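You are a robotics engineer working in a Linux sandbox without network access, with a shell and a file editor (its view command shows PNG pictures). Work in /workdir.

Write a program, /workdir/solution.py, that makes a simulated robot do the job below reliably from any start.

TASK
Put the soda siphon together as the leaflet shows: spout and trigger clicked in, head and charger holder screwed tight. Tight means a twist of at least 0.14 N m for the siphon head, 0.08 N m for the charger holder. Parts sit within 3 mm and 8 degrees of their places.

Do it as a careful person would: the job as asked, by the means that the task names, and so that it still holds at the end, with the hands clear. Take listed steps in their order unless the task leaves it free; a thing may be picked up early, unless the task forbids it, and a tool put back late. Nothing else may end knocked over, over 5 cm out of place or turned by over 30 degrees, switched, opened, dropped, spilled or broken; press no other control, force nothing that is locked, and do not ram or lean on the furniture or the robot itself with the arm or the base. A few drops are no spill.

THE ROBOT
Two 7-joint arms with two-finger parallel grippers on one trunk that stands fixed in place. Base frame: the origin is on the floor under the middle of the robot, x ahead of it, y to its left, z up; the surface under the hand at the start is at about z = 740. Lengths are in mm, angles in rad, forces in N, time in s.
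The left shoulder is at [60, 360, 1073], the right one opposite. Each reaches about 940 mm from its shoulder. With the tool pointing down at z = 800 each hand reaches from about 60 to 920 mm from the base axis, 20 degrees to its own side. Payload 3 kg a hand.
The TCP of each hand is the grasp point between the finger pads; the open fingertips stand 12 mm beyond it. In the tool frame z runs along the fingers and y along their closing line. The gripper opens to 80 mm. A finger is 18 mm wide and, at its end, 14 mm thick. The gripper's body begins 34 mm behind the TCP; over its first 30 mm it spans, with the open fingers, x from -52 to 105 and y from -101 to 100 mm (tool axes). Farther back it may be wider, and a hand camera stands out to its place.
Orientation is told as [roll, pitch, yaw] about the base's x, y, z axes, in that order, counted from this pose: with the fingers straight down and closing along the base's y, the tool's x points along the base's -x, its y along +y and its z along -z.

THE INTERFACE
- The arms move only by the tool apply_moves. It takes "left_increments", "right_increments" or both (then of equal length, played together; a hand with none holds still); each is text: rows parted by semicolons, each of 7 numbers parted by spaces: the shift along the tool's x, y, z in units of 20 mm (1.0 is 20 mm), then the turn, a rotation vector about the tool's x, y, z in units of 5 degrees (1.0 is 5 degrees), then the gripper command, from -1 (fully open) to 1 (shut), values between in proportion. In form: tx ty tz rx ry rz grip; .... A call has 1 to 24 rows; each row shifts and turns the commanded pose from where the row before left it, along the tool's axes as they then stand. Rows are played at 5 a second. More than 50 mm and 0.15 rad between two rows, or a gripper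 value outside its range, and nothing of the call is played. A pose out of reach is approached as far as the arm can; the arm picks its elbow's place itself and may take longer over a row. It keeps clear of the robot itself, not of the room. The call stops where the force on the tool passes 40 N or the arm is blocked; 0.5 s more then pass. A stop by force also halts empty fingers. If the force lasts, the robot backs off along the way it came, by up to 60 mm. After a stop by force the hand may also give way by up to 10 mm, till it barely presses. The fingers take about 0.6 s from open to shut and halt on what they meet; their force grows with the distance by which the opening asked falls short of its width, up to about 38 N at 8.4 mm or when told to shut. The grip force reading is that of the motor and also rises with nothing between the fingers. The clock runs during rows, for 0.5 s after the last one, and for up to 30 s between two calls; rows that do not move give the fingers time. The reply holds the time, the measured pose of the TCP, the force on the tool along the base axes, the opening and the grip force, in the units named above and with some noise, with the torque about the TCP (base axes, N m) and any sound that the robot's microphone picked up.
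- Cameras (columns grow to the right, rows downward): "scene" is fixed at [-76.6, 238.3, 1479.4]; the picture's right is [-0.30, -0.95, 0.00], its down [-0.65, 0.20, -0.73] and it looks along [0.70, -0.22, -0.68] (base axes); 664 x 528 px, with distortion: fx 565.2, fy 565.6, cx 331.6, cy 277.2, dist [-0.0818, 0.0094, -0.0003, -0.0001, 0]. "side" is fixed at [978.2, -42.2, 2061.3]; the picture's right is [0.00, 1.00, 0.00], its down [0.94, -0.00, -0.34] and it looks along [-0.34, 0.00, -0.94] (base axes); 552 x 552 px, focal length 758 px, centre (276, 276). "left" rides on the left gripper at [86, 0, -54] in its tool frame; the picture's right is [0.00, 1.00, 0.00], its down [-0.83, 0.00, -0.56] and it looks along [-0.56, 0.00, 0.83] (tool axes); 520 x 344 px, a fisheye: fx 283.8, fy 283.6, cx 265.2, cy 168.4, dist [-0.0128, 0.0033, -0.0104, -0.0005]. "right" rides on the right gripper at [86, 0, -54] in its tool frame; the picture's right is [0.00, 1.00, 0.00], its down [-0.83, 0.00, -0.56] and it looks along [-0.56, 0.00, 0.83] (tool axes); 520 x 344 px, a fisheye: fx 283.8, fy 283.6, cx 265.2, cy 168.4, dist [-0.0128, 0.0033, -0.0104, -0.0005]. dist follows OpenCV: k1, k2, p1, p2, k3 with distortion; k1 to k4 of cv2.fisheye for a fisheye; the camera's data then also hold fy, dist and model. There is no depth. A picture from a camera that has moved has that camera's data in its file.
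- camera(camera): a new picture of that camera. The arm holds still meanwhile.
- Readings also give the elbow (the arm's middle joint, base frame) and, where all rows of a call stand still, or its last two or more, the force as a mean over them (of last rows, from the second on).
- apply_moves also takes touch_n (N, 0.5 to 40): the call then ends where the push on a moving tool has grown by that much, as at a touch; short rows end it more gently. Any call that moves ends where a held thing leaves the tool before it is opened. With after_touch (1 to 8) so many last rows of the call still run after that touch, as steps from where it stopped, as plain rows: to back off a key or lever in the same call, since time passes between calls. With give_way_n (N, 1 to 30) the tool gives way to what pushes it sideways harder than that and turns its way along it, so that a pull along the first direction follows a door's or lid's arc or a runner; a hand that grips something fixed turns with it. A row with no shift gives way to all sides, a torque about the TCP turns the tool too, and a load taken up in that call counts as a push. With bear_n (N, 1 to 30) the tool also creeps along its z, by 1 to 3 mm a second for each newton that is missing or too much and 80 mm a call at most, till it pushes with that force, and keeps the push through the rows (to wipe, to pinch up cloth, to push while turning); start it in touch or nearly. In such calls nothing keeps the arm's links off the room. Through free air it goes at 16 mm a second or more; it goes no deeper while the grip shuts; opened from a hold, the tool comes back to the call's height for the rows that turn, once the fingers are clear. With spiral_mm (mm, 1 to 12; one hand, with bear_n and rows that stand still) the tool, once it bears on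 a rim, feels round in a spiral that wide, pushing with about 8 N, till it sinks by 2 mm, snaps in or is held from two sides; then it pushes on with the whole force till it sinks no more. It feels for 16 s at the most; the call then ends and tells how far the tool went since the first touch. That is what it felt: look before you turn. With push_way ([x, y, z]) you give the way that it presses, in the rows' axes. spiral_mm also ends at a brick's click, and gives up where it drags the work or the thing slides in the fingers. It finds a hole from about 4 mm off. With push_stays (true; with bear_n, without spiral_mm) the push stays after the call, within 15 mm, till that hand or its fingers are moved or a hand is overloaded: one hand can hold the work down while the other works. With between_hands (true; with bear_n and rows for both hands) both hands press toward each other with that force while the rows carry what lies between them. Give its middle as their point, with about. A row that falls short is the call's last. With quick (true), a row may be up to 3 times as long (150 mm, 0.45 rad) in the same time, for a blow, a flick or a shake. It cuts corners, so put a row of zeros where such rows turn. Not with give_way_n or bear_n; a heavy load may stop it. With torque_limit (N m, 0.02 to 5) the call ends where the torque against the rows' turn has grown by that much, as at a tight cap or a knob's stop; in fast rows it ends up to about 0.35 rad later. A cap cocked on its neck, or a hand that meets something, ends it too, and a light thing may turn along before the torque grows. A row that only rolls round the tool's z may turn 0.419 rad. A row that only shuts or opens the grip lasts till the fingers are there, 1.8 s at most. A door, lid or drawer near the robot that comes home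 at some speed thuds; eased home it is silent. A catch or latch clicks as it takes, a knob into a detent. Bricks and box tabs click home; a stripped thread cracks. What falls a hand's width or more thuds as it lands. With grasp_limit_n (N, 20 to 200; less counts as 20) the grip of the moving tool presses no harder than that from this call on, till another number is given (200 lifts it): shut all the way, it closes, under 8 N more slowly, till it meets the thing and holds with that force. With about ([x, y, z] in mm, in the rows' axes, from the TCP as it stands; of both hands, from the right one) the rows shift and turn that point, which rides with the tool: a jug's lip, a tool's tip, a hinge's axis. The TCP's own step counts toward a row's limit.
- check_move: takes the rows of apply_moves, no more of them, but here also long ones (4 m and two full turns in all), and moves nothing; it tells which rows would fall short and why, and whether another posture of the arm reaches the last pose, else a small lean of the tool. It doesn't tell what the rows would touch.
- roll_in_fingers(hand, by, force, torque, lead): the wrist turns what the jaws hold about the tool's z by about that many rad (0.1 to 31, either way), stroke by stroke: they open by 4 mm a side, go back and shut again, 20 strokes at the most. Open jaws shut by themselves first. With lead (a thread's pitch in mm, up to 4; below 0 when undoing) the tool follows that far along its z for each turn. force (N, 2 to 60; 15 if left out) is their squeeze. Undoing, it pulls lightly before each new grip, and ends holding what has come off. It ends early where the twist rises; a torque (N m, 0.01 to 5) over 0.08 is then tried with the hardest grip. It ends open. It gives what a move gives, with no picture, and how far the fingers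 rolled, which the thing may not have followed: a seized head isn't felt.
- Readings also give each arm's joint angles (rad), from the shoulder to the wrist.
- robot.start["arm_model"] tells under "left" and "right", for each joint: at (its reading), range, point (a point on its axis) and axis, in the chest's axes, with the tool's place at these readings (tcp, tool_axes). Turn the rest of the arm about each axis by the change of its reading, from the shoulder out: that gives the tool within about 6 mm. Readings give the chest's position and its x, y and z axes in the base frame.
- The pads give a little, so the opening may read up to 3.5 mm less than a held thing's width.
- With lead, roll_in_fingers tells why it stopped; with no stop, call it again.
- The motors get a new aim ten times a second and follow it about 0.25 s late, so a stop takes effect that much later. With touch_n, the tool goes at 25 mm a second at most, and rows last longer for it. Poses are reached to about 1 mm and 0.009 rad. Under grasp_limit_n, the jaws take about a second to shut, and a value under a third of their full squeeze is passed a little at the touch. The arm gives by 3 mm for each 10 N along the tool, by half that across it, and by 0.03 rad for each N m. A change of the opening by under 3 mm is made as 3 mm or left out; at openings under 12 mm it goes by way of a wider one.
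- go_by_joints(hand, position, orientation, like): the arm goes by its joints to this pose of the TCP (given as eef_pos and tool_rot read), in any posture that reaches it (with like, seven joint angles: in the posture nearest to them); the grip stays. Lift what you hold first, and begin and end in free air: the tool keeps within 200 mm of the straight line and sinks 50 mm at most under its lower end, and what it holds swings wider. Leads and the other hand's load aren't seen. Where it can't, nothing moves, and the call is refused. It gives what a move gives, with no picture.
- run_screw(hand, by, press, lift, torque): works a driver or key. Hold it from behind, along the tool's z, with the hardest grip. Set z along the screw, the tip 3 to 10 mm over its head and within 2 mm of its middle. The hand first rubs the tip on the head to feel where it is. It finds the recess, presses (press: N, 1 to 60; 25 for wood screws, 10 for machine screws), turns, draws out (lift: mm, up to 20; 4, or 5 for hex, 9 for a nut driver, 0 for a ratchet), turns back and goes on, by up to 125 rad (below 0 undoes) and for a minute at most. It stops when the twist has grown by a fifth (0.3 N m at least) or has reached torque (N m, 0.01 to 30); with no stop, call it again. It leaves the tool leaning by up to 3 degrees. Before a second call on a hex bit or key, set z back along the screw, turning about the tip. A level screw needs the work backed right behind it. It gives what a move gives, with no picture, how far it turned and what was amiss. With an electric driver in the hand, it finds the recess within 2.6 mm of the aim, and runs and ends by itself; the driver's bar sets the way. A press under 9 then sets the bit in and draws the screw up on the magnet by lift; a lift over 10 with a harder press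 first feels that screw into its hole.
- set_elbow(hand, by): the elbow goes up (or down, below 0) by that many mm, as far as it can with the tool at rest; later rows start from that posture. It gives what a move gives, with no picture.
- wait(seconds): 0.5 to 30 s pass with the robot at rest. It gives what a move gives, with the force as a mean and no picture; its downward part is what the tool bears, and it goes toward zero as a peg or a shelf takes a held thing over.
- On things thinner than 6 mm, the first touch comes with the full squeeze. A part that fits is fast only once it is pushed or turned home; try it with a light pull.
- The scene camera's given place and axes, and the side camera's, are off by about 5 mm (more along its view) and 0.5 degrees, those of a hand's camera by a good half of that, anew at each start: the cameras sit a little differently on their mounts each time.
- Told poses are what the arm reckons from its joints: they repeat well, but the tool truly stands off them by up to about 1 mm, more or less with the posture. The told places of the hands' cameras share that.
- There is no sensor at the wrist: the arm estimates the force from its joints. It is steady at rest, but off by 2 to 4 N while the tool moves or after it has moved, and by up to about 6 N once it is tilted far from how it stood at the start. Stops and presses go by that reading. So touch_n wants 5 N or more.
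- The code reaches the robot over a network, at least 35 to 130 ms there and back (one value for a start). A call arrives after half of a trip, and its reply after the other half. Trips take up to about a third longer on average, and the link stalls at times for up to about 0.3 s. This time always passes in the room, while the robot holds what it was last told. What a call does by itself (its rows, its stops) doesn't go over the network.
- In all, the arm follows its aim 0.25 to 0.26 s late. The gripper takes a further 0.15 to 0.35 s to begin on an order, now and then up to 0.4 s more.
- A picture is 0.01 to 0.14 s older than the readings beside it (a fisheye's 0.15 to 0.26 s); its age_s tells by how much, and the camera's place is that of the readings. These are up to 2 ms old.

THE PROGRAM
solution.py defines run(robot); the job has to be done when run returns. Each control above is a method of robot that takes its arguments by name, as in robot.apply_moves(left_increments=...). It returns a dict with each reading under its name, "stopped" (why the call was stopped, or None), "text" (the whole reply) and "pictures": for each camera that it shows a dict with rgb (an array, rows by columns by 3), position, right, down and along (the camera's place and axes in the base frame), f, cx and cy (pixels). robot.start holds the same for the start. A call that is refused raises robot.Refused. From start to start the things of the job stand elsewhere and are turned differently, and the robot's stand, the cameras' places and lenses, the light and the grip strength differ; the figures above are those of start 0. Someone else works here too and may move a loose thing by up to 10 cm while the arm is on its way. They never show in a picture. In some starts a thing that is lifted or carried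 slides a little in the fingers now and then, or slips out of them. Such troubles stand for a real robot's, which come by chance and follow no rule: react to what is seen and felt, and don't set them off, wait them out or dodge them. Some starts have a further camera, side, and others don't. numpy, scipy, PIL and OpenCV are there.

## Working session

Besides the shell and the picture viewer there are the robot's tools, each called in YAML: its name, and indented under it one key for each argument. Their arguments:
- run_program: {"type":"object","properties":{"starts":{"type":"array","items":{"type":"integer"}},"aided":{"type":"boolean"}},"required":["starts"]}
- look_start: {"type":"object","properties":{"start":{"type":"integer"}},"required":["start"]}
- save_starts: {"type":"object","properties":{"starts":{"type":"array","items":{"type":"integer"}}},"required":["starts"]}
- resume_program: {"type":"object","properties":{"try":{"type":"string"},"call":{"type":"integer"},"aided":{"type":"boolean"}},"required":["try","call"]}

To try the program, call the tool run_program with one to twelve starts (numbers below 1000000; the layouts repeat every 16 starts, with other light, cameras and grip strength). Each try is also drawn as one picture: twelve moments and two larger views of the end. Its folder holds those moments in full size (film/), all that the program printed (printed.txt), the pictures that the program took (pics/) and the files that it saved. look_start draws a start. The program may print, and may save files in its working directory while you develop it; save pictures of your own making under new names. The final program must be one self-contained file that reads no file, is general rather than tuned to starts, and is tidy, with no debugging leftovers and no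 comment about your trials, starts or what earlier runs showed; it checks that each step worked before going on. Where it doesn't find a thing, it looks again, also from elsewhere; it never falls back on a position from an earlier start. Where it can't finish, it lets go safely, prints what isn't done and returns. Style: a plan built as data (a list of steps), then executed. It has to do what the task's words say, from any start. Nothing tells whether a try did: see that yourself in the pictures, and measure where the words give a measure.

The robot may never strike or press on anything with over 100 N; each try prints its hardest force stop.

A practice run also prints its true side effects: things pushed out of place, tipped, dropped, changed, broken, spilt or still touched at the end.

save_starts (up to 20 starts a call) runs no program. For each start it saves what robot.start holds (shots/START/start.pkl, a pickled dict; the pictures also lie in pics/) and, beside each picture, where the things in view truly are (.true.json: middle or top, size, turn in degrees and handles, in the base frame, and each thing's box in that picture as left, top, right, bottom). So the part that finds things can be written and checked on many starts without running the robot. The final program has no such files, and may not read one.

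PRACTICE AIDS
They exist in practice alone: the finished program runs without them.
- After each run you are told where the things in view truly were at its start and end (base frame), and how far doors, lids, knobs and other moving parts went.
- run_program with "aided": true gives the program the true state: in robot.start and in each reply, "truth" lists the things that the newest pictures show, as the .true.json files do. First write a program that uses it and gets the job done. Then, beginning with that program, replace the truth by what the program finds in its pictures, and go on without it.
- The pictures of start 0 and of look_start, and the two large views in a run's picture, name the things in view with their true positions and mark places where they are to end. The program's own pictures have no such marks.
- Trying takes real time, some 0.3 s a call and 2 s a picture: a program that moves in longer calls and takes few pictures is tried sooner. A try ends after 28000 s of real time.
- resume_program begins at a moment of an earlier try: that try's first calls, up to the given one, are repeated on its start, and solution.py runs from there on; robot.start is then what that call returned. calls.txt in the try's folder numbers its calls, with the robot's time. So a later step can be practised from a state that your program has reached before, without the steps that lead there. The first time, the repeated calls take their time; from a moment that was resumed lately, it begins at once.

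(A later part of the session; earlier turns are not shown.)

```bash
cd /workdir && cat src/h_scout.py; cat dbg.py; cat ex1.py; cat lg.sh; cat tw.py
```

```text
# ---------------------------------------------------------------- looking for things and at them

# Sights of the left hand, mirrored for the right: x of the spot looked at, the view's heading, its lean.
SWEEP = [(350, 0, 10), (560, 0, 35), (820, -15, 38), (760, -70, 22), (560, -90, 35), (360, -130, 28),
         (480, 180, 25), (420, 70, 25), (720, 35, 25)]
OVERVIEW = (260, 40, -160)
SEARCH_ORDER = ("bottle", "tube", "head", "holder", "sleeve", "seal", "trigger", "spout", "charger")


class Scout:
    """Finds and measures the things with the hand cameras."""

    def __init__(self, pilot):
        self.pilot, self.body, self.scene = pilot, pilot.body, pilot.scene
        self.middle = np.array([580.0, 0.0, 0.0])
        self.sightings = {}
        self.ground = None

    def tour(self, hand, sights, height=400.0):
        """Pictures of the table from free air; a sight is x, y, heading and lean."""
        self.pilot.park(OTHER[hand])
        arm, views = self.body.arms[hand], []
        if not self.pilot.loads[hand]:
            self.pilot.rise(hand)
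            self.body.jaws(hand, WIDEST)
        for x, y, way, lean in sights:
            spot, way = np.array([x, y, self.scene.table]), heading(way)
            tool = camera_at(spot + height * (Z - way * np.tan(np.radians(lean))), spot, way)[None]
            tool = raised(tool, self.pilot.lift_needed(tool, rider(WIDEST, self.pilot.loads[hand])))
            tool = arm.within_reach(tool)
            joints, ok = arm.solve(tool)
            if ok[0] and arm.margin(joints)[0] > 0.05:
                try:
                    self.pilot.swing(hand, tool[0], joints[0], 0)
                except Refusal:
                    continue
                views.append(self.body.look(hand))
        return views

    def sweep(self):
        return [view for hand, side in zip(HANDS, (1, -1))
                for view in self.tour(hand, [(x, self.middle[1], side * way, lean) for x, way, lean in SWEEP])]

    def look_round(self, spot):
        hand = min(HANDS, key=lambda h: norm(self.body.arms[h].shoulder - spot) + 200 * bool(self.pilot.loads[h]))
        outward = bearing(spot - self.body.arms[hand].shoulder)
        return self.tour(hand, [(*spot[:2], outward + way, lean)
                                for way, lean in ((-120, 20), (-55, 25), (0, 12), (0, 35), (55, 25), (120, 20))])

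    def survey(self):
        """Finds the bottle, looks the table over round it, calibrates the cameras and finds all things."""
        views = []
        for hand, side in zip(HANDS, (1, -1)):
            views += self.tour(hand, [(520, side * y, 0, 15) for y in OVERVIEW], 520)
            bottle = find("bottle", [Z], views, self.scene, self.middle, 650)
            if bottle.score > FOUND:
                self.middle[1] = bottle.place[1, 3]
                break
        views = self.sweep()
        self.body.mounts, offsets, spots = calibrate(views)
        views = [view.recalibrated(self.body.mounts[view.hand], offsets[view.hand]) for view in views]
        self.body.offsets = {hand: self.body.offsets[hand] + offsets[hand] for hand in HANDS}
        self.map(views, spots)

    def map(self, views, spots):
        self.scene.clutter = find_leaflet(spots, self.scene.table)
        for name in SEARCH_ORDER:
            self.spot(name, views, self.middle, 450, [USUAL_RESTS[name]])
        if not self.scene.knows("bottle"):
            raise Trouble("the bottle is nowhere to be seen")
        rises = [fit(SHAPES[name], place, self.sightings[name], (2, 2, 4, 0, 0, 0), 3.0,
                     self.scene.blockers(name)).place[2, 3] - place[2, 3]
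                 for name, place in self.scene.places.items() if not self.scene.on_block(name, place)]
        self.scene.table += np.median(rises)
        self.scene.places = {name: raised(place, np.median(rises)) for name, place in self.scene.places.items()}
        self.ground = np.vstack([carry(place, SHAPES[name].middle)[:2] for name, place in self.scene.places.items()])

    def spot(self, name, views, middle, radius, rests, dropped=False):
        """Looks for a thing in some views; rests are sets of sides that may be up."""
        fits = []
        if name == "tube" and self.spot("block", views, middle, radius, [[Z]]):
            place, blockers = self.scene.places["block"] @ TUBE_HOLE, self.scene.blockers(name)
            near = nearest_views(views, carry(place, SHAPES[name].middle), blockers)
            if self.scene.may_be_at(name, place):
                fits.append(fit(SHAPES[name], place, near, (2, 2, 1, 1, 1, 0), 3.0, blockers))
        if best_of(fits).score < FOUND:
            fits += [find(name, ups, views, self.scene, middle, radius) for ups in rests]
        if dropped and (near := nearest_views(views, self.scene.home(name)[:3, 3], [])):
            fits.append(judged(name, self.measure(name, self.scene.home(name), near), near, self.screens([name])))
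        found = best_of(fits)
        if found.score < FOUND:
            return False
        self.scene.note(name, found.place)
        self.sightings[name] = nearest_views(views, carry(found.place, SHAPES[name].middle), self.scene.blockers(name))
        return True

    def need(self, name):
        """Looks for a lost thing: round where it was last, then over the whole table."""
        if self.scene.knows(name):
            return
        rests = [USUAL_RESTS[name]] + [[up] for up in FALLEN_RESTS[name]]
        last = carry(self.scene.places[name], SHAPES[name].middle) if name in self.scene.places else None
        dropped = last is not None and name in JOINTS and norm((last - self.scene.home(name)[:3, 3])[:2]) < 100
        if not (last is not None and self.spot(name, self.look_round(last), last, 220, rests, dropped)
                or self.spot(name, self.sweep(), self.middle, 550, rests)):
            raise Trouble(f"the {name} is nowhere to be seen")
        if name == "bottle" and "head" in self.scene.siphon:
            self.follow_siphon(self.sightings[name], range(0, 360, 10))

    def confirm(self, name, hand):
        """Measures a loose part from close above; gives its place if that is much as it was known."""
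        view, shape, place = self.body.look(hand), SHAPES[name], self.scene.places[name]
        spread, blockers = freedom(name, place, self.scene), self.scene.blockers(name)
        found = best_of(fit(shape, start, [view], spread, 6.0, blockers)
                        for start in [place] + [place @ twin for twin in TWINS.get(name, [])])
        if found.score < FOUND:
            self.scene.doubt(name)
            raise Trouble(f"the {name} is not where it was")
        found = fit(shape, found.place, [view] + self.sightings[name], spread, 2.0, blockers)
        self.scene.note(name, found.place)
        if norm(carry(found.place, shape.points) - carry(place, shape.points)).max() > 12:
            self.sightings[name] = []
            raise Trouble(f"the {name} lies otherwise than it did")
        return found.place

    def screens(self, without=()):
        """The hands, their loads and the siphon, as far as they hide other things."""
        solids = self.scene.cores(set(self.scene.siphon) - set(without))
        for hand, load in self.pilot.loads.items():
            solids += self.pilot.hand_solids(hand)
            if load and load.name not in without:
                solids += [solid.moved(self.pilot.held_place(hand)) for solid in SHAPES[load.name].core]
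        return solids

    def follow_load(self, hand, views):
        """Measures how a part sits between the fingers, where it may have slid or swung."""
        load, tool = self.pilot.loads[hand], self.body.tool(hand)
        starts = [tool @ turn(Y, angle) @ load.seat for angle in sorted(range(-40, 41, 5), key=abs)]
        found = track(SHAPES[load.name], starts, lattice((-14, 0, -14), (14, 0, 14), 2) @ tool[:3, :3].T, views,
                      (2, 0.6, 2, 1.5, 4, 1.5), self.screens([load.name]), tool)
        if found.score < FOUND:
            raise Trouble(f"the {load.name} cannot be made out in the {hand} hand")
        load.grip = replace(load.grip, pose=inverse(found.place) @ tool)

    def follow_siphon(self, views, spins=(0, -12, 12, -24, 24)):
        """Measures where the siphon stands and, once it has its head, how it is turned."""
        if "head" in self.scene.siphon:
            name, spread = "head", (2, 2, 0.5, 0, 0, 4)
            spins = [*spins, 180] if self.scene.siphon[-1] == "head" else spins
        else:
            name, spread, spins = "bottle", (2, 2, 0, 0, 0, 0), [0]
        place = self.scene.places[name]
        found = track(SHAPES[name], [place @ turn(Z, spin) for spin in spins], lattice((-16, -16, 0), (16, 16, 0), 2),
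                      views, spread, self.screens([name]), place)
        if found.score < FOUND:
            self.scene.away.add("bottle")
            raise Trouble("the siphon is not where it was")
        self.scene.note(name, found.place)
        self.scene.places["bottle"][2, 3] = self.scene.table

    def measure(self, name, place, views):
        """Fits a part that should sit in the siphon at about a place, but may stand high or lean."""
        shape, blockers = SHAPES[name], self.screens([name])
        starts = [place] + [place @ turn(heading(way), 18) for way in range(0, 360, 45)]
        found = track(shape, starts, lattice((-6, -6, -2), (6, 6, 14), 2), views, (2, 2, 3, 4, 4, 3 * (name not in ROUND)),
                      blockers)
        looks_like_its_seat = name == "seal"
        return judged(name, found, views, blockers) if looks_like_its_seat else found

    def watch(self, hand, point, tools):
        """Posts the other hand where its camera sees a point from the side, clear of some poses of this one."""
        opening = self.body.opening(hand)
        busy = self.pilot.arm_solids(hand) + [solid for tool in tools for solid in hand_solids(tool, opening)]
        screens = self.scene.hulls(self.scene.siphon) + self.pilot.hand_solids(hand) + self.scene.clutter[:1]
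        screens = [solid for solid in screens if solid.distance(point) > 0]
        ways, costs = [], []
        for distance, dip, way in itertools.product((190, 230, 280, 340), (12, 25, 38, 50), range(0, 360, 15)):
            sight = heading(way) * np.cos(np.radians(dip)) - Z * np.sin(np.radians(dip))
            eye = point - distance * sight
            if not any(solid.hides(point[None], eye)[0] for solid in screens):
                tool = camera_at(eye, point, Z)
                ways.append([pose(-60 * heading(way)) @ tool, tool])
                costs.append(distance / 40 + 3 * (dip > 40) + 4 * (1 - abs(sight @ tools[0][:3, 1])))
        solids = self.scene.solids() + [solid.grown(15) for solid in busy]
        route = best_route(self.pilot.routes(OTHER[hand], ways, rider(WIDEST), solids, np.array(costs)) if ways else [])
        if not route:
            raise Trouble(f"the {OTHER[hand]} hand finds no place to watch from")
        self.body.jaws(route.hand, WIDEST)
        self.pilot.enter(route, 2)
        self.pilot.exits[route.hand] = route.poses[1]

    def both_look(self, hand):
        return [self.body.look(hand), self.body.look(OTHER[hand])]


# ---- development logging
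import pickle, time, traceback, os
np.set_printoptions(precision=1, suppress=True, linewidth=220)
class D:
    n = 0; data = []; f = None; body = None; depth = 0; truth = {}; tag = ''; t0 = 0
_NAMES = {'siphon bottle':'bottle','white filler sleeve':'sleeve','orange seal':'seal','dip tube':'tube','soda charger':'charger','siphon head':'head','steel spout':'spout','red trigger':'trigger','charger holder':'holder','drying block':'block'}
def L(*a):
    if D.f is None: D.f = open('log.txt', 'w')
    print(*a, file=D.f, flush=True)
def _P(T):
    return f"{T[:3,3]} z{np.round(T[:3,2],2).tolist()} yaw{bearing(T[:3,0]):.1f}"
_call = Body.call
def call(self, control, **a):
    D.n += 1; D.body = self
    try: r = _call(self, control, **a)
    except Refusal as e:
        D.n -= 1; L(D.n, 'REFUSED', str(e)[:400], {k: np.round(v, 2).tolist() for k, v in a.items() if k in ('like', 'position', 'orientation')}); raise
    if control == 'camera':
        D.pic = r
    elif control != 'wait' or a['seconds'] != 0.5:
        hs = [h for h in HANDS if f'{h}_increments' in a or a.get('hand') == h] or HANDS
        opt = {k: v for k, v in a.items() if 'incre' not in k and k not in ('like','position','orientation','hand','push_way')}
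        for h in hs:
            rows = a.get(f'{h}_increments', '').count(';') + 1
            L(f"{D.n} t{r['clock']:.0f} {control[:2]}{rows}", ' '.join(f'{k[:5]}={v}' for k, v in opt.items()), h[0], self.tool(h)[:3,3], np.degrees(r[h+'_tool_rot']), 'F', r[h+'_ft_force'], 'Mz', r[h+'_moment'][2], 'op', r[h+'_opening'], 'q7', round(r[h+'_joint angles'][6], 2), 'STOP ' + r['stopped'][:130] if r['stopped'] else '')
        known = ('clock','chest','left_','right_','left joints','right joints','stopped in','stops so far')
        for line in r['text'].split('\n'):
            if line.strip() and not line.startswith(known): L('     |', line[:200])
    for t in r.get('truth') or []:
        n = _NAMES.get(t['name'])
        if n:
            v = (t['centre'], t['yaw'], t['tilt'], t['foot_top_z'])
            if D.truth.get(n) != v: L('     T', n, *v)
            D.truth[n] = v
    return r
Body.call = call
_look = Body.look
def look(self, h):
    v = _look(self, h); v.n = D.n; v.fits = []
    L(D.n, 'look', h[0], 'view', len(D.data))
    D.data.append(dict(hand=h, tag=D.tag, n=D.n, pic=v.picture, tool=v.tool, frame=v.frame, opening=v.opening, truth=D.pic.get('truth'), fits=v.fits))
    return v
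Body.look = look
def _trace(cls, name, show=None):
    old = getattr(cls, name)
    def new(self, *a, **k):
        L('>' * (D.depth + 1), name, *[x for x in a if isinstance(x, (str, int))]); D.depth += 1; t = time.process_time()
        try: r = old(self, *a, **k)
        except Trouble as e:
            if not hasattr(e, 'seen'): e.seen = 1; L('!!', name, e)
            raise
        finally: D.depth -= 1
        if show: L('   =', name, show(self, r, *a), f'cpu{time.process_time()-t:.0f}')
        return r
    setattr(cls, name, new)
def _tilt(T): return round(angle_between(T[:3,2], -Z))
_trace(Scout, 'survey', lambda s, r: f"table {s.scene.table:.1f} " + ' '.join(f"{n}{carry(p, SHAPES[n].middle)}" for n, p in s.scene.places.items()))
_trace(Scout, 'spot', lambda s, r, n, *a: r and _P(s.scene.places[n]))
_trace(Scout, 'confirm', lambda s, r, *a: _P(r))
_trace(Scout, 'watch', lambda s, r, h, p, t: f"{norm((s.body.tool(OTHER[h]) @ CAMERA_MOUNT)[:3,3] - p):.0f}")
_trace(Porter, 'plan_pick', lambda s, r, p: f"{p.name} {r.route.hand} tilt {_tilt(r.route.poses[-1])} merit {r.route.merit:.1f} {r.merit:.1f} w{r.grip.width} final {r.grip.final} firm {r.grip.firm}")
_trace(Porter, 'any_pick', lambda s, r, n: r.route and f"{n} {r.route.hand} tilt {_tilt(r.route.poses[-1])} merit {r.route.merit:.1f} w{r.grip.width} firm {r.grip.firm} at {carry(r.grip.pose, (0, 0, 8))}")
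_trace(Porter, 'plan_drop', lambda s, r, *a: f"{_P(r.poses[-1])} merit {r.merit:.1f}")
for _n in ('take', 'hand_over', 'set_down', 'let_go'): _trace(Porter, _n)
for _n in ('insert', 'press', 'visit', 'snap', 'withdraw', 'recover'): _trace(Fitter, _n)
_trace(Fitter, 'align', lambda s, r, h, p: f"floor {r[1]} tool {_P(r[0])} change {(r[0]-p)[:3,3]} {np.degrees(rotation_between(p, r[0]))}")
_trace(Fitter, 'lower', lambda s, r, *a: r)
_trace(Fitter, 'stroke', lambda s, r, h, n: f"{r} turned {s.turned[n]:.0f}")
_misfit = Fitter.misfit
def misfit(self, n, p):
    r = _misfit(self, n, p); L('   = misfit', n, r); return r
Fitter.misfit = misfit
_SH = {id(s): n for n, s in SHAPES.items()}
_track = track
def track(shape, starts, shifts, views, *a, **k):
    r = _track(shape, starts, shifts, views, *a, **k); n = _SH[id(shape)]
    L(f'   track {n} {r.score:.2f} mid {carry(r.place, shape.middle)} {_P(r.place)} moved {(r.place - starts[0])[:3,3]} {np.degrees(rotation_between(starts[0], r.place))}')
    for v in views: getattr(v, 'fits', []).append((n, r.place))
    return r
_judged = judged
def judged(name, found, views, blockers):
    r = _judged(name, found, views, blockers)
    if len(views) <= 2:
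        L(f'   judged {name} {found.score:.2f} {r.score:.2f}')
        if len(views) == 1: getattr(views[0], 'fits', []).append((name, r.place))
    return r
_carry_out = carry_out
def _state(f):
    sc, b, p, k = f.scene, f.body, f.pilot, f.scout
    return dict(table=sc.table, places=sc.places, away=sc.away, siphon=sc.siphon, clutter=[(c.frame, c.half) for c in sc.clutter], mounts=b.mounts, offsets=b.offsets, errors=b.errors, asked=b.asked,
                loads={h: l and (l.name, vars(l.grip)) for h, l in p.loads.items()}, parked=p.parked, exits=p.exits, middle=k.middle, ground=k.ground, turned=f.turned,
                sight={n: [(v.n if hasattr(v, 'n') else 0, v.picture, v.hand, v.tool, v.opening) for v in V[:4]] for n, V in k.sightings.items() if n not in sc.siphon}, start={k: v for k, v in b.robot.start.items() if k != 'pictures'})
def carry_out(step, fitter):
    D.tag = step.text; L(f'==== {step.text} (after call {D.n})')
    if step is not PLAN[0]: pickle.dump(_state(fitter), open(f'state{D.n}.pkl', 'wb'))
    r = _carry_out(step, fitter)
    return r
_run = run
def _resumed(robot, path, index):
    st = pickle.load(open(path, 'rb'))
    for k in st['start']:
        if k not in robot.start: robot.start[k] = st['start'][k]
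    f = Fitter(Porter(Scout(Pilot(Body(robot), Scene(st['table'], st['places'], st['away'], st['siphon'], [Solid(*c) for c in st['clutter']])))))
    b = f.body; b.mounts, b.offsets, b.errors, b.asked = st['mounts'], st['offsets'], st['errors'], st['asked']
    f.pilot.loads = {h: l and Load(l[0], Grip(**l[1])) for h, l in st['loads'].items()}; f.pilot.parked = st['parked']; f.pilot.exits = st['exits']
    f.scout.middle, f.scout.ground, f.turned = st['middle'], st['ground'], st['turned']
    f.scout.sightings = {n: [View(p, h, t, o, b.mounts[h]) for _, p, h, t, o in V] for n, V in st['sight'].items()}
    for step in PLAN[index[0]:index[1]]:
        if not carry_out(step, f): break
    carry_out(LAST_STEP, f)
def run(robot):
    t = time.process_time()
    try:
        if 'RESUME' in globals(): _resumed(robot, *RESUME)
        else: _run(robot)
    except Exception:
        L(traceback.format_exc()); print(traceback.format_exc()[-900:])
    finally:
        print(f"calls {D.n} clock {D.body.readings['clock']:.0f} cpu {time.process_time()-t:.0f} views {len(D.data)}")
        pickle.dump(D.data, open('data.pkl', 'wb'))

import pickle
np.set_printoptions(precision=1, suppress=True, linewidth=220)
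def run(robot):
    st = pickle.load(open('/workdir/runs/021_start30/state223.pkl', 'rb'))
    for k in st['start']:
        if k not in robot.start: robot.start[k] = st['start'][k]
    b = Body(robot); h = 'left'; b.asked[h] = 0
    def show(tag):
        r = b.readings; T = {t['name']: t for t in r['truth']}; B, H = T.get('siphon bottle'), T.get('siphon head')
        print(tag, b.tool(h)[:3, 3], np.degrees(r[h + '_tool_rot']), r[h + '_ft_force'], r[h + '_moment'], 'bottle', B and (B['centre'][:2], B['yaw'], B['tilt']), 'rel', B and H and (H['yaw'] - B['yaw'] + 53 + 180) % 360 - 180, r['stopped'], b.sounds)
    b.rest(h, 4, bear_n=29); show('push')
    b.roll(h, 24, 4, bear_n=29); show('24')
    for k in range(16):
        b.roll(h, 4, 2, bear_n=29); show(k)
    b.roll(h, 24, 3, bear_n=29); show('24')
#!/bin/bash
# lg.sh run from to  : log lines between calls
awk -v a=$2 -v b=$3 '{ if ($1 ~ /^[0-9]+$/) n=$1; if (n>=a && n<=b) print }' runs/$1/log.txt | grep -v "stops so far" | sed -e 's/  */ /g' -e 's/\[ /[/g' -e 's/ \]/]/g' -e 's/stopped in row//' -e 's/the force on the tool changed.*/touch/' -e 's/the torque grew.*/torque/' | cut -c1-${4:-190}
import sys,re
for run in sys.argv[1:]:
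    T={}; out=[]; cur=None; hist=[]
    def rel(n): return T[n]-T['bottle' if n=='head' else 'head']
    for l in open(f'runs/{run}/log.txt'):
        m=re.match(r'\s+T (\w+) \[.*?\] (\S+) (\S+)',l)
        if m: T[m[1]]=float(m[2])
        elif l.startswith('===='):
            if cur: out.append(f'{cur} '+' '.join(f'{(x-r0+180)%360-180:+.0f}' for x in hist[-4:]+[rel(cur)]))
            m=re.match(r'==== screw the (\w+)',l); cur=m and m[1]; hist=[]
            if cur: r0=rel(cur)
        elif cur and 'bear_=26' in l: pend=1
        elif cur and re.match(r'\d+ t',l) and globals().get('pend'): hist.append(rel(cur)); pend=0
    print(run,' | '.join(out))
```

```bash
cd /workdir && cat > sl1.py <<'E'
import sys,re,glob
import numpy as np
for d in sorted(glob.glob('runs/01[2-9]_*')+glob.glob('runs/02*_*')):
    try: lines=open(d+'/log.txt').read().split('\n')
    except: continue
    last=None
    for i,l in enumerate(lines):
        m=re.match(r'(\d+) t\d+ .*? ([lr]) \[(.*?)\]',l)
        if m: last=(m[1],np.array(m[3].split(),float))
        m=re.match(r'!! \w+ the (\w+) slipped',l)
        if m:
            n=m[1]; end=None; pick=None
            for k in lines[i:i+400]:
                mm=re.match(r'\s+T %s \[(.*?)\]'%n,k)
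                if mm: end=np.array(mm[1].split(','),float)
                if k.startswith('   = spot') or k.startswith('> take') or k.startswith('>> take'): break
            for k in lines[:i][::-1]:
                if '= plan_pick' in k or '= any_pick' in k: pick=k.strip()[12:70]; break
            print(d[5:],last[0],n,last[1],end,None if end is None else round(np.hypot(*(end-last[1])[:2])),pick)
E
python3 sl1.py
```

```text
018_start16 124 seal [ 426.8 -104.9 1089.5] None None right tilt 0 merit 0.0 w29.8 ready True handover False cpu
018_start24 77 sleeve [ 787.7  -51.8 1127.5] None None right tilt 15 merit -1.5 w30 ready True handover False cpu
018_start24 598 spout [ 397.5  -25.5 1039. ] None None right tilt 35 merit -2.2 w28.4 ready False handover False 
018_start24 774 charger [ 300.1 -519.9 1252.8] None None left tilt 15 merit -1.6 w17.8 ready True handover False cp
018_start24 879 charger [ 300.2 -519.8 1253. ] None None left tilt 45 merit -2.7 w17.8 ready True handover True cpu
019_start16 114 seal [296.   90.7 928.5] None None seal right tilt 0 merit 0.0 -3.4 w29.8 final True firm Tru
019_start17 203 spout [ 300.2 -520.4 1252.3] None None tube left tilt 0 merit -0.5 -3.5 w17.8 final True firm Tru
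019_start18 229 spout [859.  -58.4 874. ] None None tube left tilt 1 merit -0.5 -3.5 w17.8 final True firm Tru
019_start22 227 trigger [ 299.3 -519.5 1252.4] None None tube right tilt 0 merit -0.5 -3.5 w17.8 final True firm Tr
019_start23 77 sleeve [ 688.2 -221.7 1143.5] None None sleeve right tilt 0 merit -0.5 -3.8 w30 final True firm Tr
019_start23 107 sleeve [ 651.1 -206.8 1147.9] None None sleeve right tilt 0 merit -0.2 -3.5 w30 final True firm Tr
021_start21 134 seal [ 618.2 -175.8 1091.3] None None seal right tilt 15 merit -5.0 -inf w29.8 final False firm 
021_start21 591 charger [ 729.9 -173.1 1019.1] None None charger right tilt 0 merit 0.0 0.0 w17.8 final True firm T
021_start23 77 sleeve [ 687.8 -221.2  854.1] None None sleeve right tilt 0 merit -0.5 -3.8 w30 final True firm Tr
021_start23 241 spout [ 839.2 -198.1  796.1] None None pout right tilt 10 merit -2.1 w28.4 firm True at [-0.5  4.
021_start24 233 head [ 401.6   16.4 1104.6] None None head right tilt 30 merit -3.9 -3.9 w49.8 final True firm T
021_start24 502 trigger [ 300.5 -520.2 1253.2] None None trigger left tilt 4 merit -2.7 -10.8 w11.6 final False fir
021_start26 229 head [ 465.2 -131.4  912. ] [  480. -1060.    24.] 929 head right tilt 0 merit -0.2 -0.5 w49.8 final True firm Tr
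```

```bash
cd /workdir && cat src/a_geometry.py | sed -n 1,156p; cat m1.py; cat ed.py; cat rs.py
```

```text
"""Puts the soda siphon together with two arms and their hand cameras."""

import copy
import itertools
from dataclasses import dataclass, field, replace
from functools import cache, cached_property

import cv2
import numpy as np
from numpy.linalg import inv as inverse
from scipy import ndimage
from scipy.spatial import ConvexHull
from scipy.spatial.transform import Rotation

# ---------------------------------------------------------------- geometry
# A pose is a 4 x 4 matrix; lengths are in mm.

X, Y, Z = np.eye(3)
HANDS = ("left", "right")
OTHER = {"left": "right", "right": "left"}
TOOL_DOWN = np.diag([-1.0, 1.0, -1.0])


class Trouble(Exception):
    """A step did not work; it may be tried again."""


class Refusal(Trouble):
    """The robot would not take a call, and nothing moved."""


def norm(v):
    return np.sqrt(np.einsum("...k,...k->...", v, v))


def unit(v):
    v = np.asarray(v, float)
    return v / np.maximum(norm(v), 1e-12)[..., None]


def pose(position=(0, 0, 0), axes=np.eye(3)):
    out = np.eye(4)
    out[:3, :3], out[:3, 3] = axes, position
    return out


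def shift(x=0.0, y=0.0, z=0.0):
    return pose((x, y, z))


def turn(axis, degrees):
    return pose(axes=Rotation.from_rotvec(unit(axis) * np.radians(degrees)).as_matrix())


def nudge(six):
    """The pose of a shift and a rotation vector."""
    return pose(six[:3], Rotation.from_rotvec(six[3:]).as_matrix())


def raised(frames, height):
    frames = np.array(frames)
    frames[..., 2, 3] += height
    return frames


def carry(frame, points):
    return np.asarray(points, float) @ frame[:3, :3].T + frame[:3, 3]


def axes_zy(z, y):
    z = unit(z)
    y = unit(y - z * np.dot(y, z))
    return np.column_stack([np.cross(y, z), y, z])


def heading(degrees):
    return np.array([np.cos(np.radians(degrees)), np.sin(np.radians(degrees)), 0.0])


def bearing(v):
    return np.degrees(np.arctan2(v[1], v[0]))


def angle_between(a, b):
    return np.degrees(np.arccos(np.clip(np.dot(unit(a), unit(b)), -1, 1)))


def rotation_between(a, b):
    """The rotation vector that takes pose a to pose b, in a's axes."""
    return Rotation.from_matrix(a[:3, :3].T @ b[:3, :3]).as_rotvec()


def between(a, b, step, angle):
    """Evenly spaced poses from a (left out) to b."""
    spin, way = rotation_between(a, b), b[:3, 3] - a[:3, 3]
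    count = int(max(1, np.ceil(norm(way) / step), np.ceil(norm(spin) / angle)))
    return [pose(a[:3, 3] + way * s, a[:3, :3] @ Rotation.from_rotvec(spin * s).as_matrix())
            for s in np.arange(1, count + 1) / count]


def lattice(low, high, step):
    lines = [np.linspace(a, b, int(np.ceil((b - a) / step)) + 1) for a, b in zip(low, high)]
    return np.stack(np.meshgrid(*lines, indexing="ij"), -1).reshape(-1, len(lines))


@dataclass
class Solid:
    """A box, or a cylinder along z, about the origin of its frame."""
    frame: np.ndarray
    half: tuple
    round: bool = False

    def distance(self, points):
        x, y, z = np.abs(np.tensordot(self.frame[:3, :3], points - self.frame[:3, 3], (0, -1)))
        across = [np.hypot(x, y) - self.half[0]] if self.round else [x - self.half[0], y - self.half[1]]
        over = np.array(across + [z - self.half[2]])
        return np.sqrt(np.sum(np.maximum(over, 0) ** 2, 0)) + np.minimum(over.max(0), 0)

    def hides(self, points, eye, shrink=0.5):
        """Whether it stands between each point and the eye."""
        start = (points - self.frame[:3, 3]) @ self.frame[:3, :3]
        way = (eye - points) @ self.frame[:3, :3]
        way = np.where(np.abs(way) < 1e-9, 1e-9, way)
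        half = np.maximum(np.array(self.half) - shrink, 0.01)
        a, b = (-half - start) / way, (half - start) / way
        enter, leave = np.minimum(a, b).max(1), np.maximum(a, b).min(1)
        if self.round:
            square = np.sum(way[:, :2] ** 2, 1)
            middle = -np.sum(start[:, :2] * way[:, :2], 1) / square
            spread = np.sqrt(np.maximum(middle ** 2 - (np.sum(start[:, :2] ** 2, 1) - half[0] ** 2) / square, 0))
            enter, leave = np.maximum(enter, middle - spread), np.minimum(leave, middle + spread)
        return (leave > np.maximum(enter, 0)) & (enter < 1)

    def moved(self, frame):
        return Solid(frame @ self.frame, self.half, self.round)

    def grown(self, margin):
        return Solid(self.frame, tuple(np.add(self.half, margin)), self.round)

    def balls(self, radius):
        """Balls (x, y, z, r) that fill it."""
        radius = min(radius, *self.half)
        inner = np.array(self.half) - radius
        points = lattice(-inner, inner, radius * 1.3)
        if self.round:
            points[:, :2] *= (inner[0] / np.maximum(norm(points[:, :2]), max(inner[0], 1e-9)))[:, None]
        return np.column_stack([carry(self.frame, points), np.full(len(points), radius)])


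def box(low, high, frame=np.eye(4)):
    low, high = np.array(low, float), np.array(high, float)
    return Solid(frame @ pose((low + high) / 2), tuple((high - low) / 2))


def cylinder(radius, bottom, top, frame=np.eye(4)):
    return Solid(frame @ shift(z=(bottom + top) / 2), (radius, radius, (top - bottom) / 2), True)
from rs import *
import resource, tracemalloc
f=restore('runs/021_start17/state456.pkl')
print('base', resource.getrusage(0).ru_maxrss//1024)
t=time.time(); p=Prospects(f.pilot,'spout'); pk=p.best_pick(f.scene.places['spout'],usual_grips('spout')); print(pk.merit, time.time()-t, resource.getrusage(0).ru_maxrss//1024)
t=time.time(); g=makeshift_grips('spout',f.scene.places['spout'],f.body.arms.values()); print(len(g), time.time()-t, resource.getrusage(0).ru_maxrss//1024)
t=time.time(); pk=f.porter.any_pick('spout'); print(pk.route.merit, time.time()-t, resource.getrusage(0).ru_maxrss//1024)
print(len(rider(30)), len(HAND_BALLS), len(FINGER_BALLS))
print({n:carry(p,SHAPES[n].middle) for n,p in f.scene.places.items()})
def sub(p,*pairs):
    p='/workdir/'+(p if p.startswith(('dbg','pl')) else 'src/'+p); s=open(p).read()
    for a,b in pairs:
        assert s.count(a)==1,(p,a,s.count(a)); s=s.replace(a,b)
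    open(p,'w').write(s)
import sys; sys.ONLY='abcdefghij'
from dev import *
def restore(path):
    st=pickle.load(open(path,'rb'))
    class R: start=st['start']
    f=Fitter(Porter(Scout(Pilot(Body(R),Scene(st['table'],st['places'],st['away'],st['siphon'],[Solid(*c) for c in st['clutter']])))))
    b=f.body; b.mounts,b.offsets=st['mounts'],st['offsets']; f.scout.middle,f.scout.ground=st['middle'],st['ground']
    f.scout.sightings={n:[View(p,h,t,o,b.mounts[h]) for _,p,h,t,o in V] for n,V in st['sight'].items()}
    return f
def tilt(T): return round(angle_between(T[:3,2],-Z))
```

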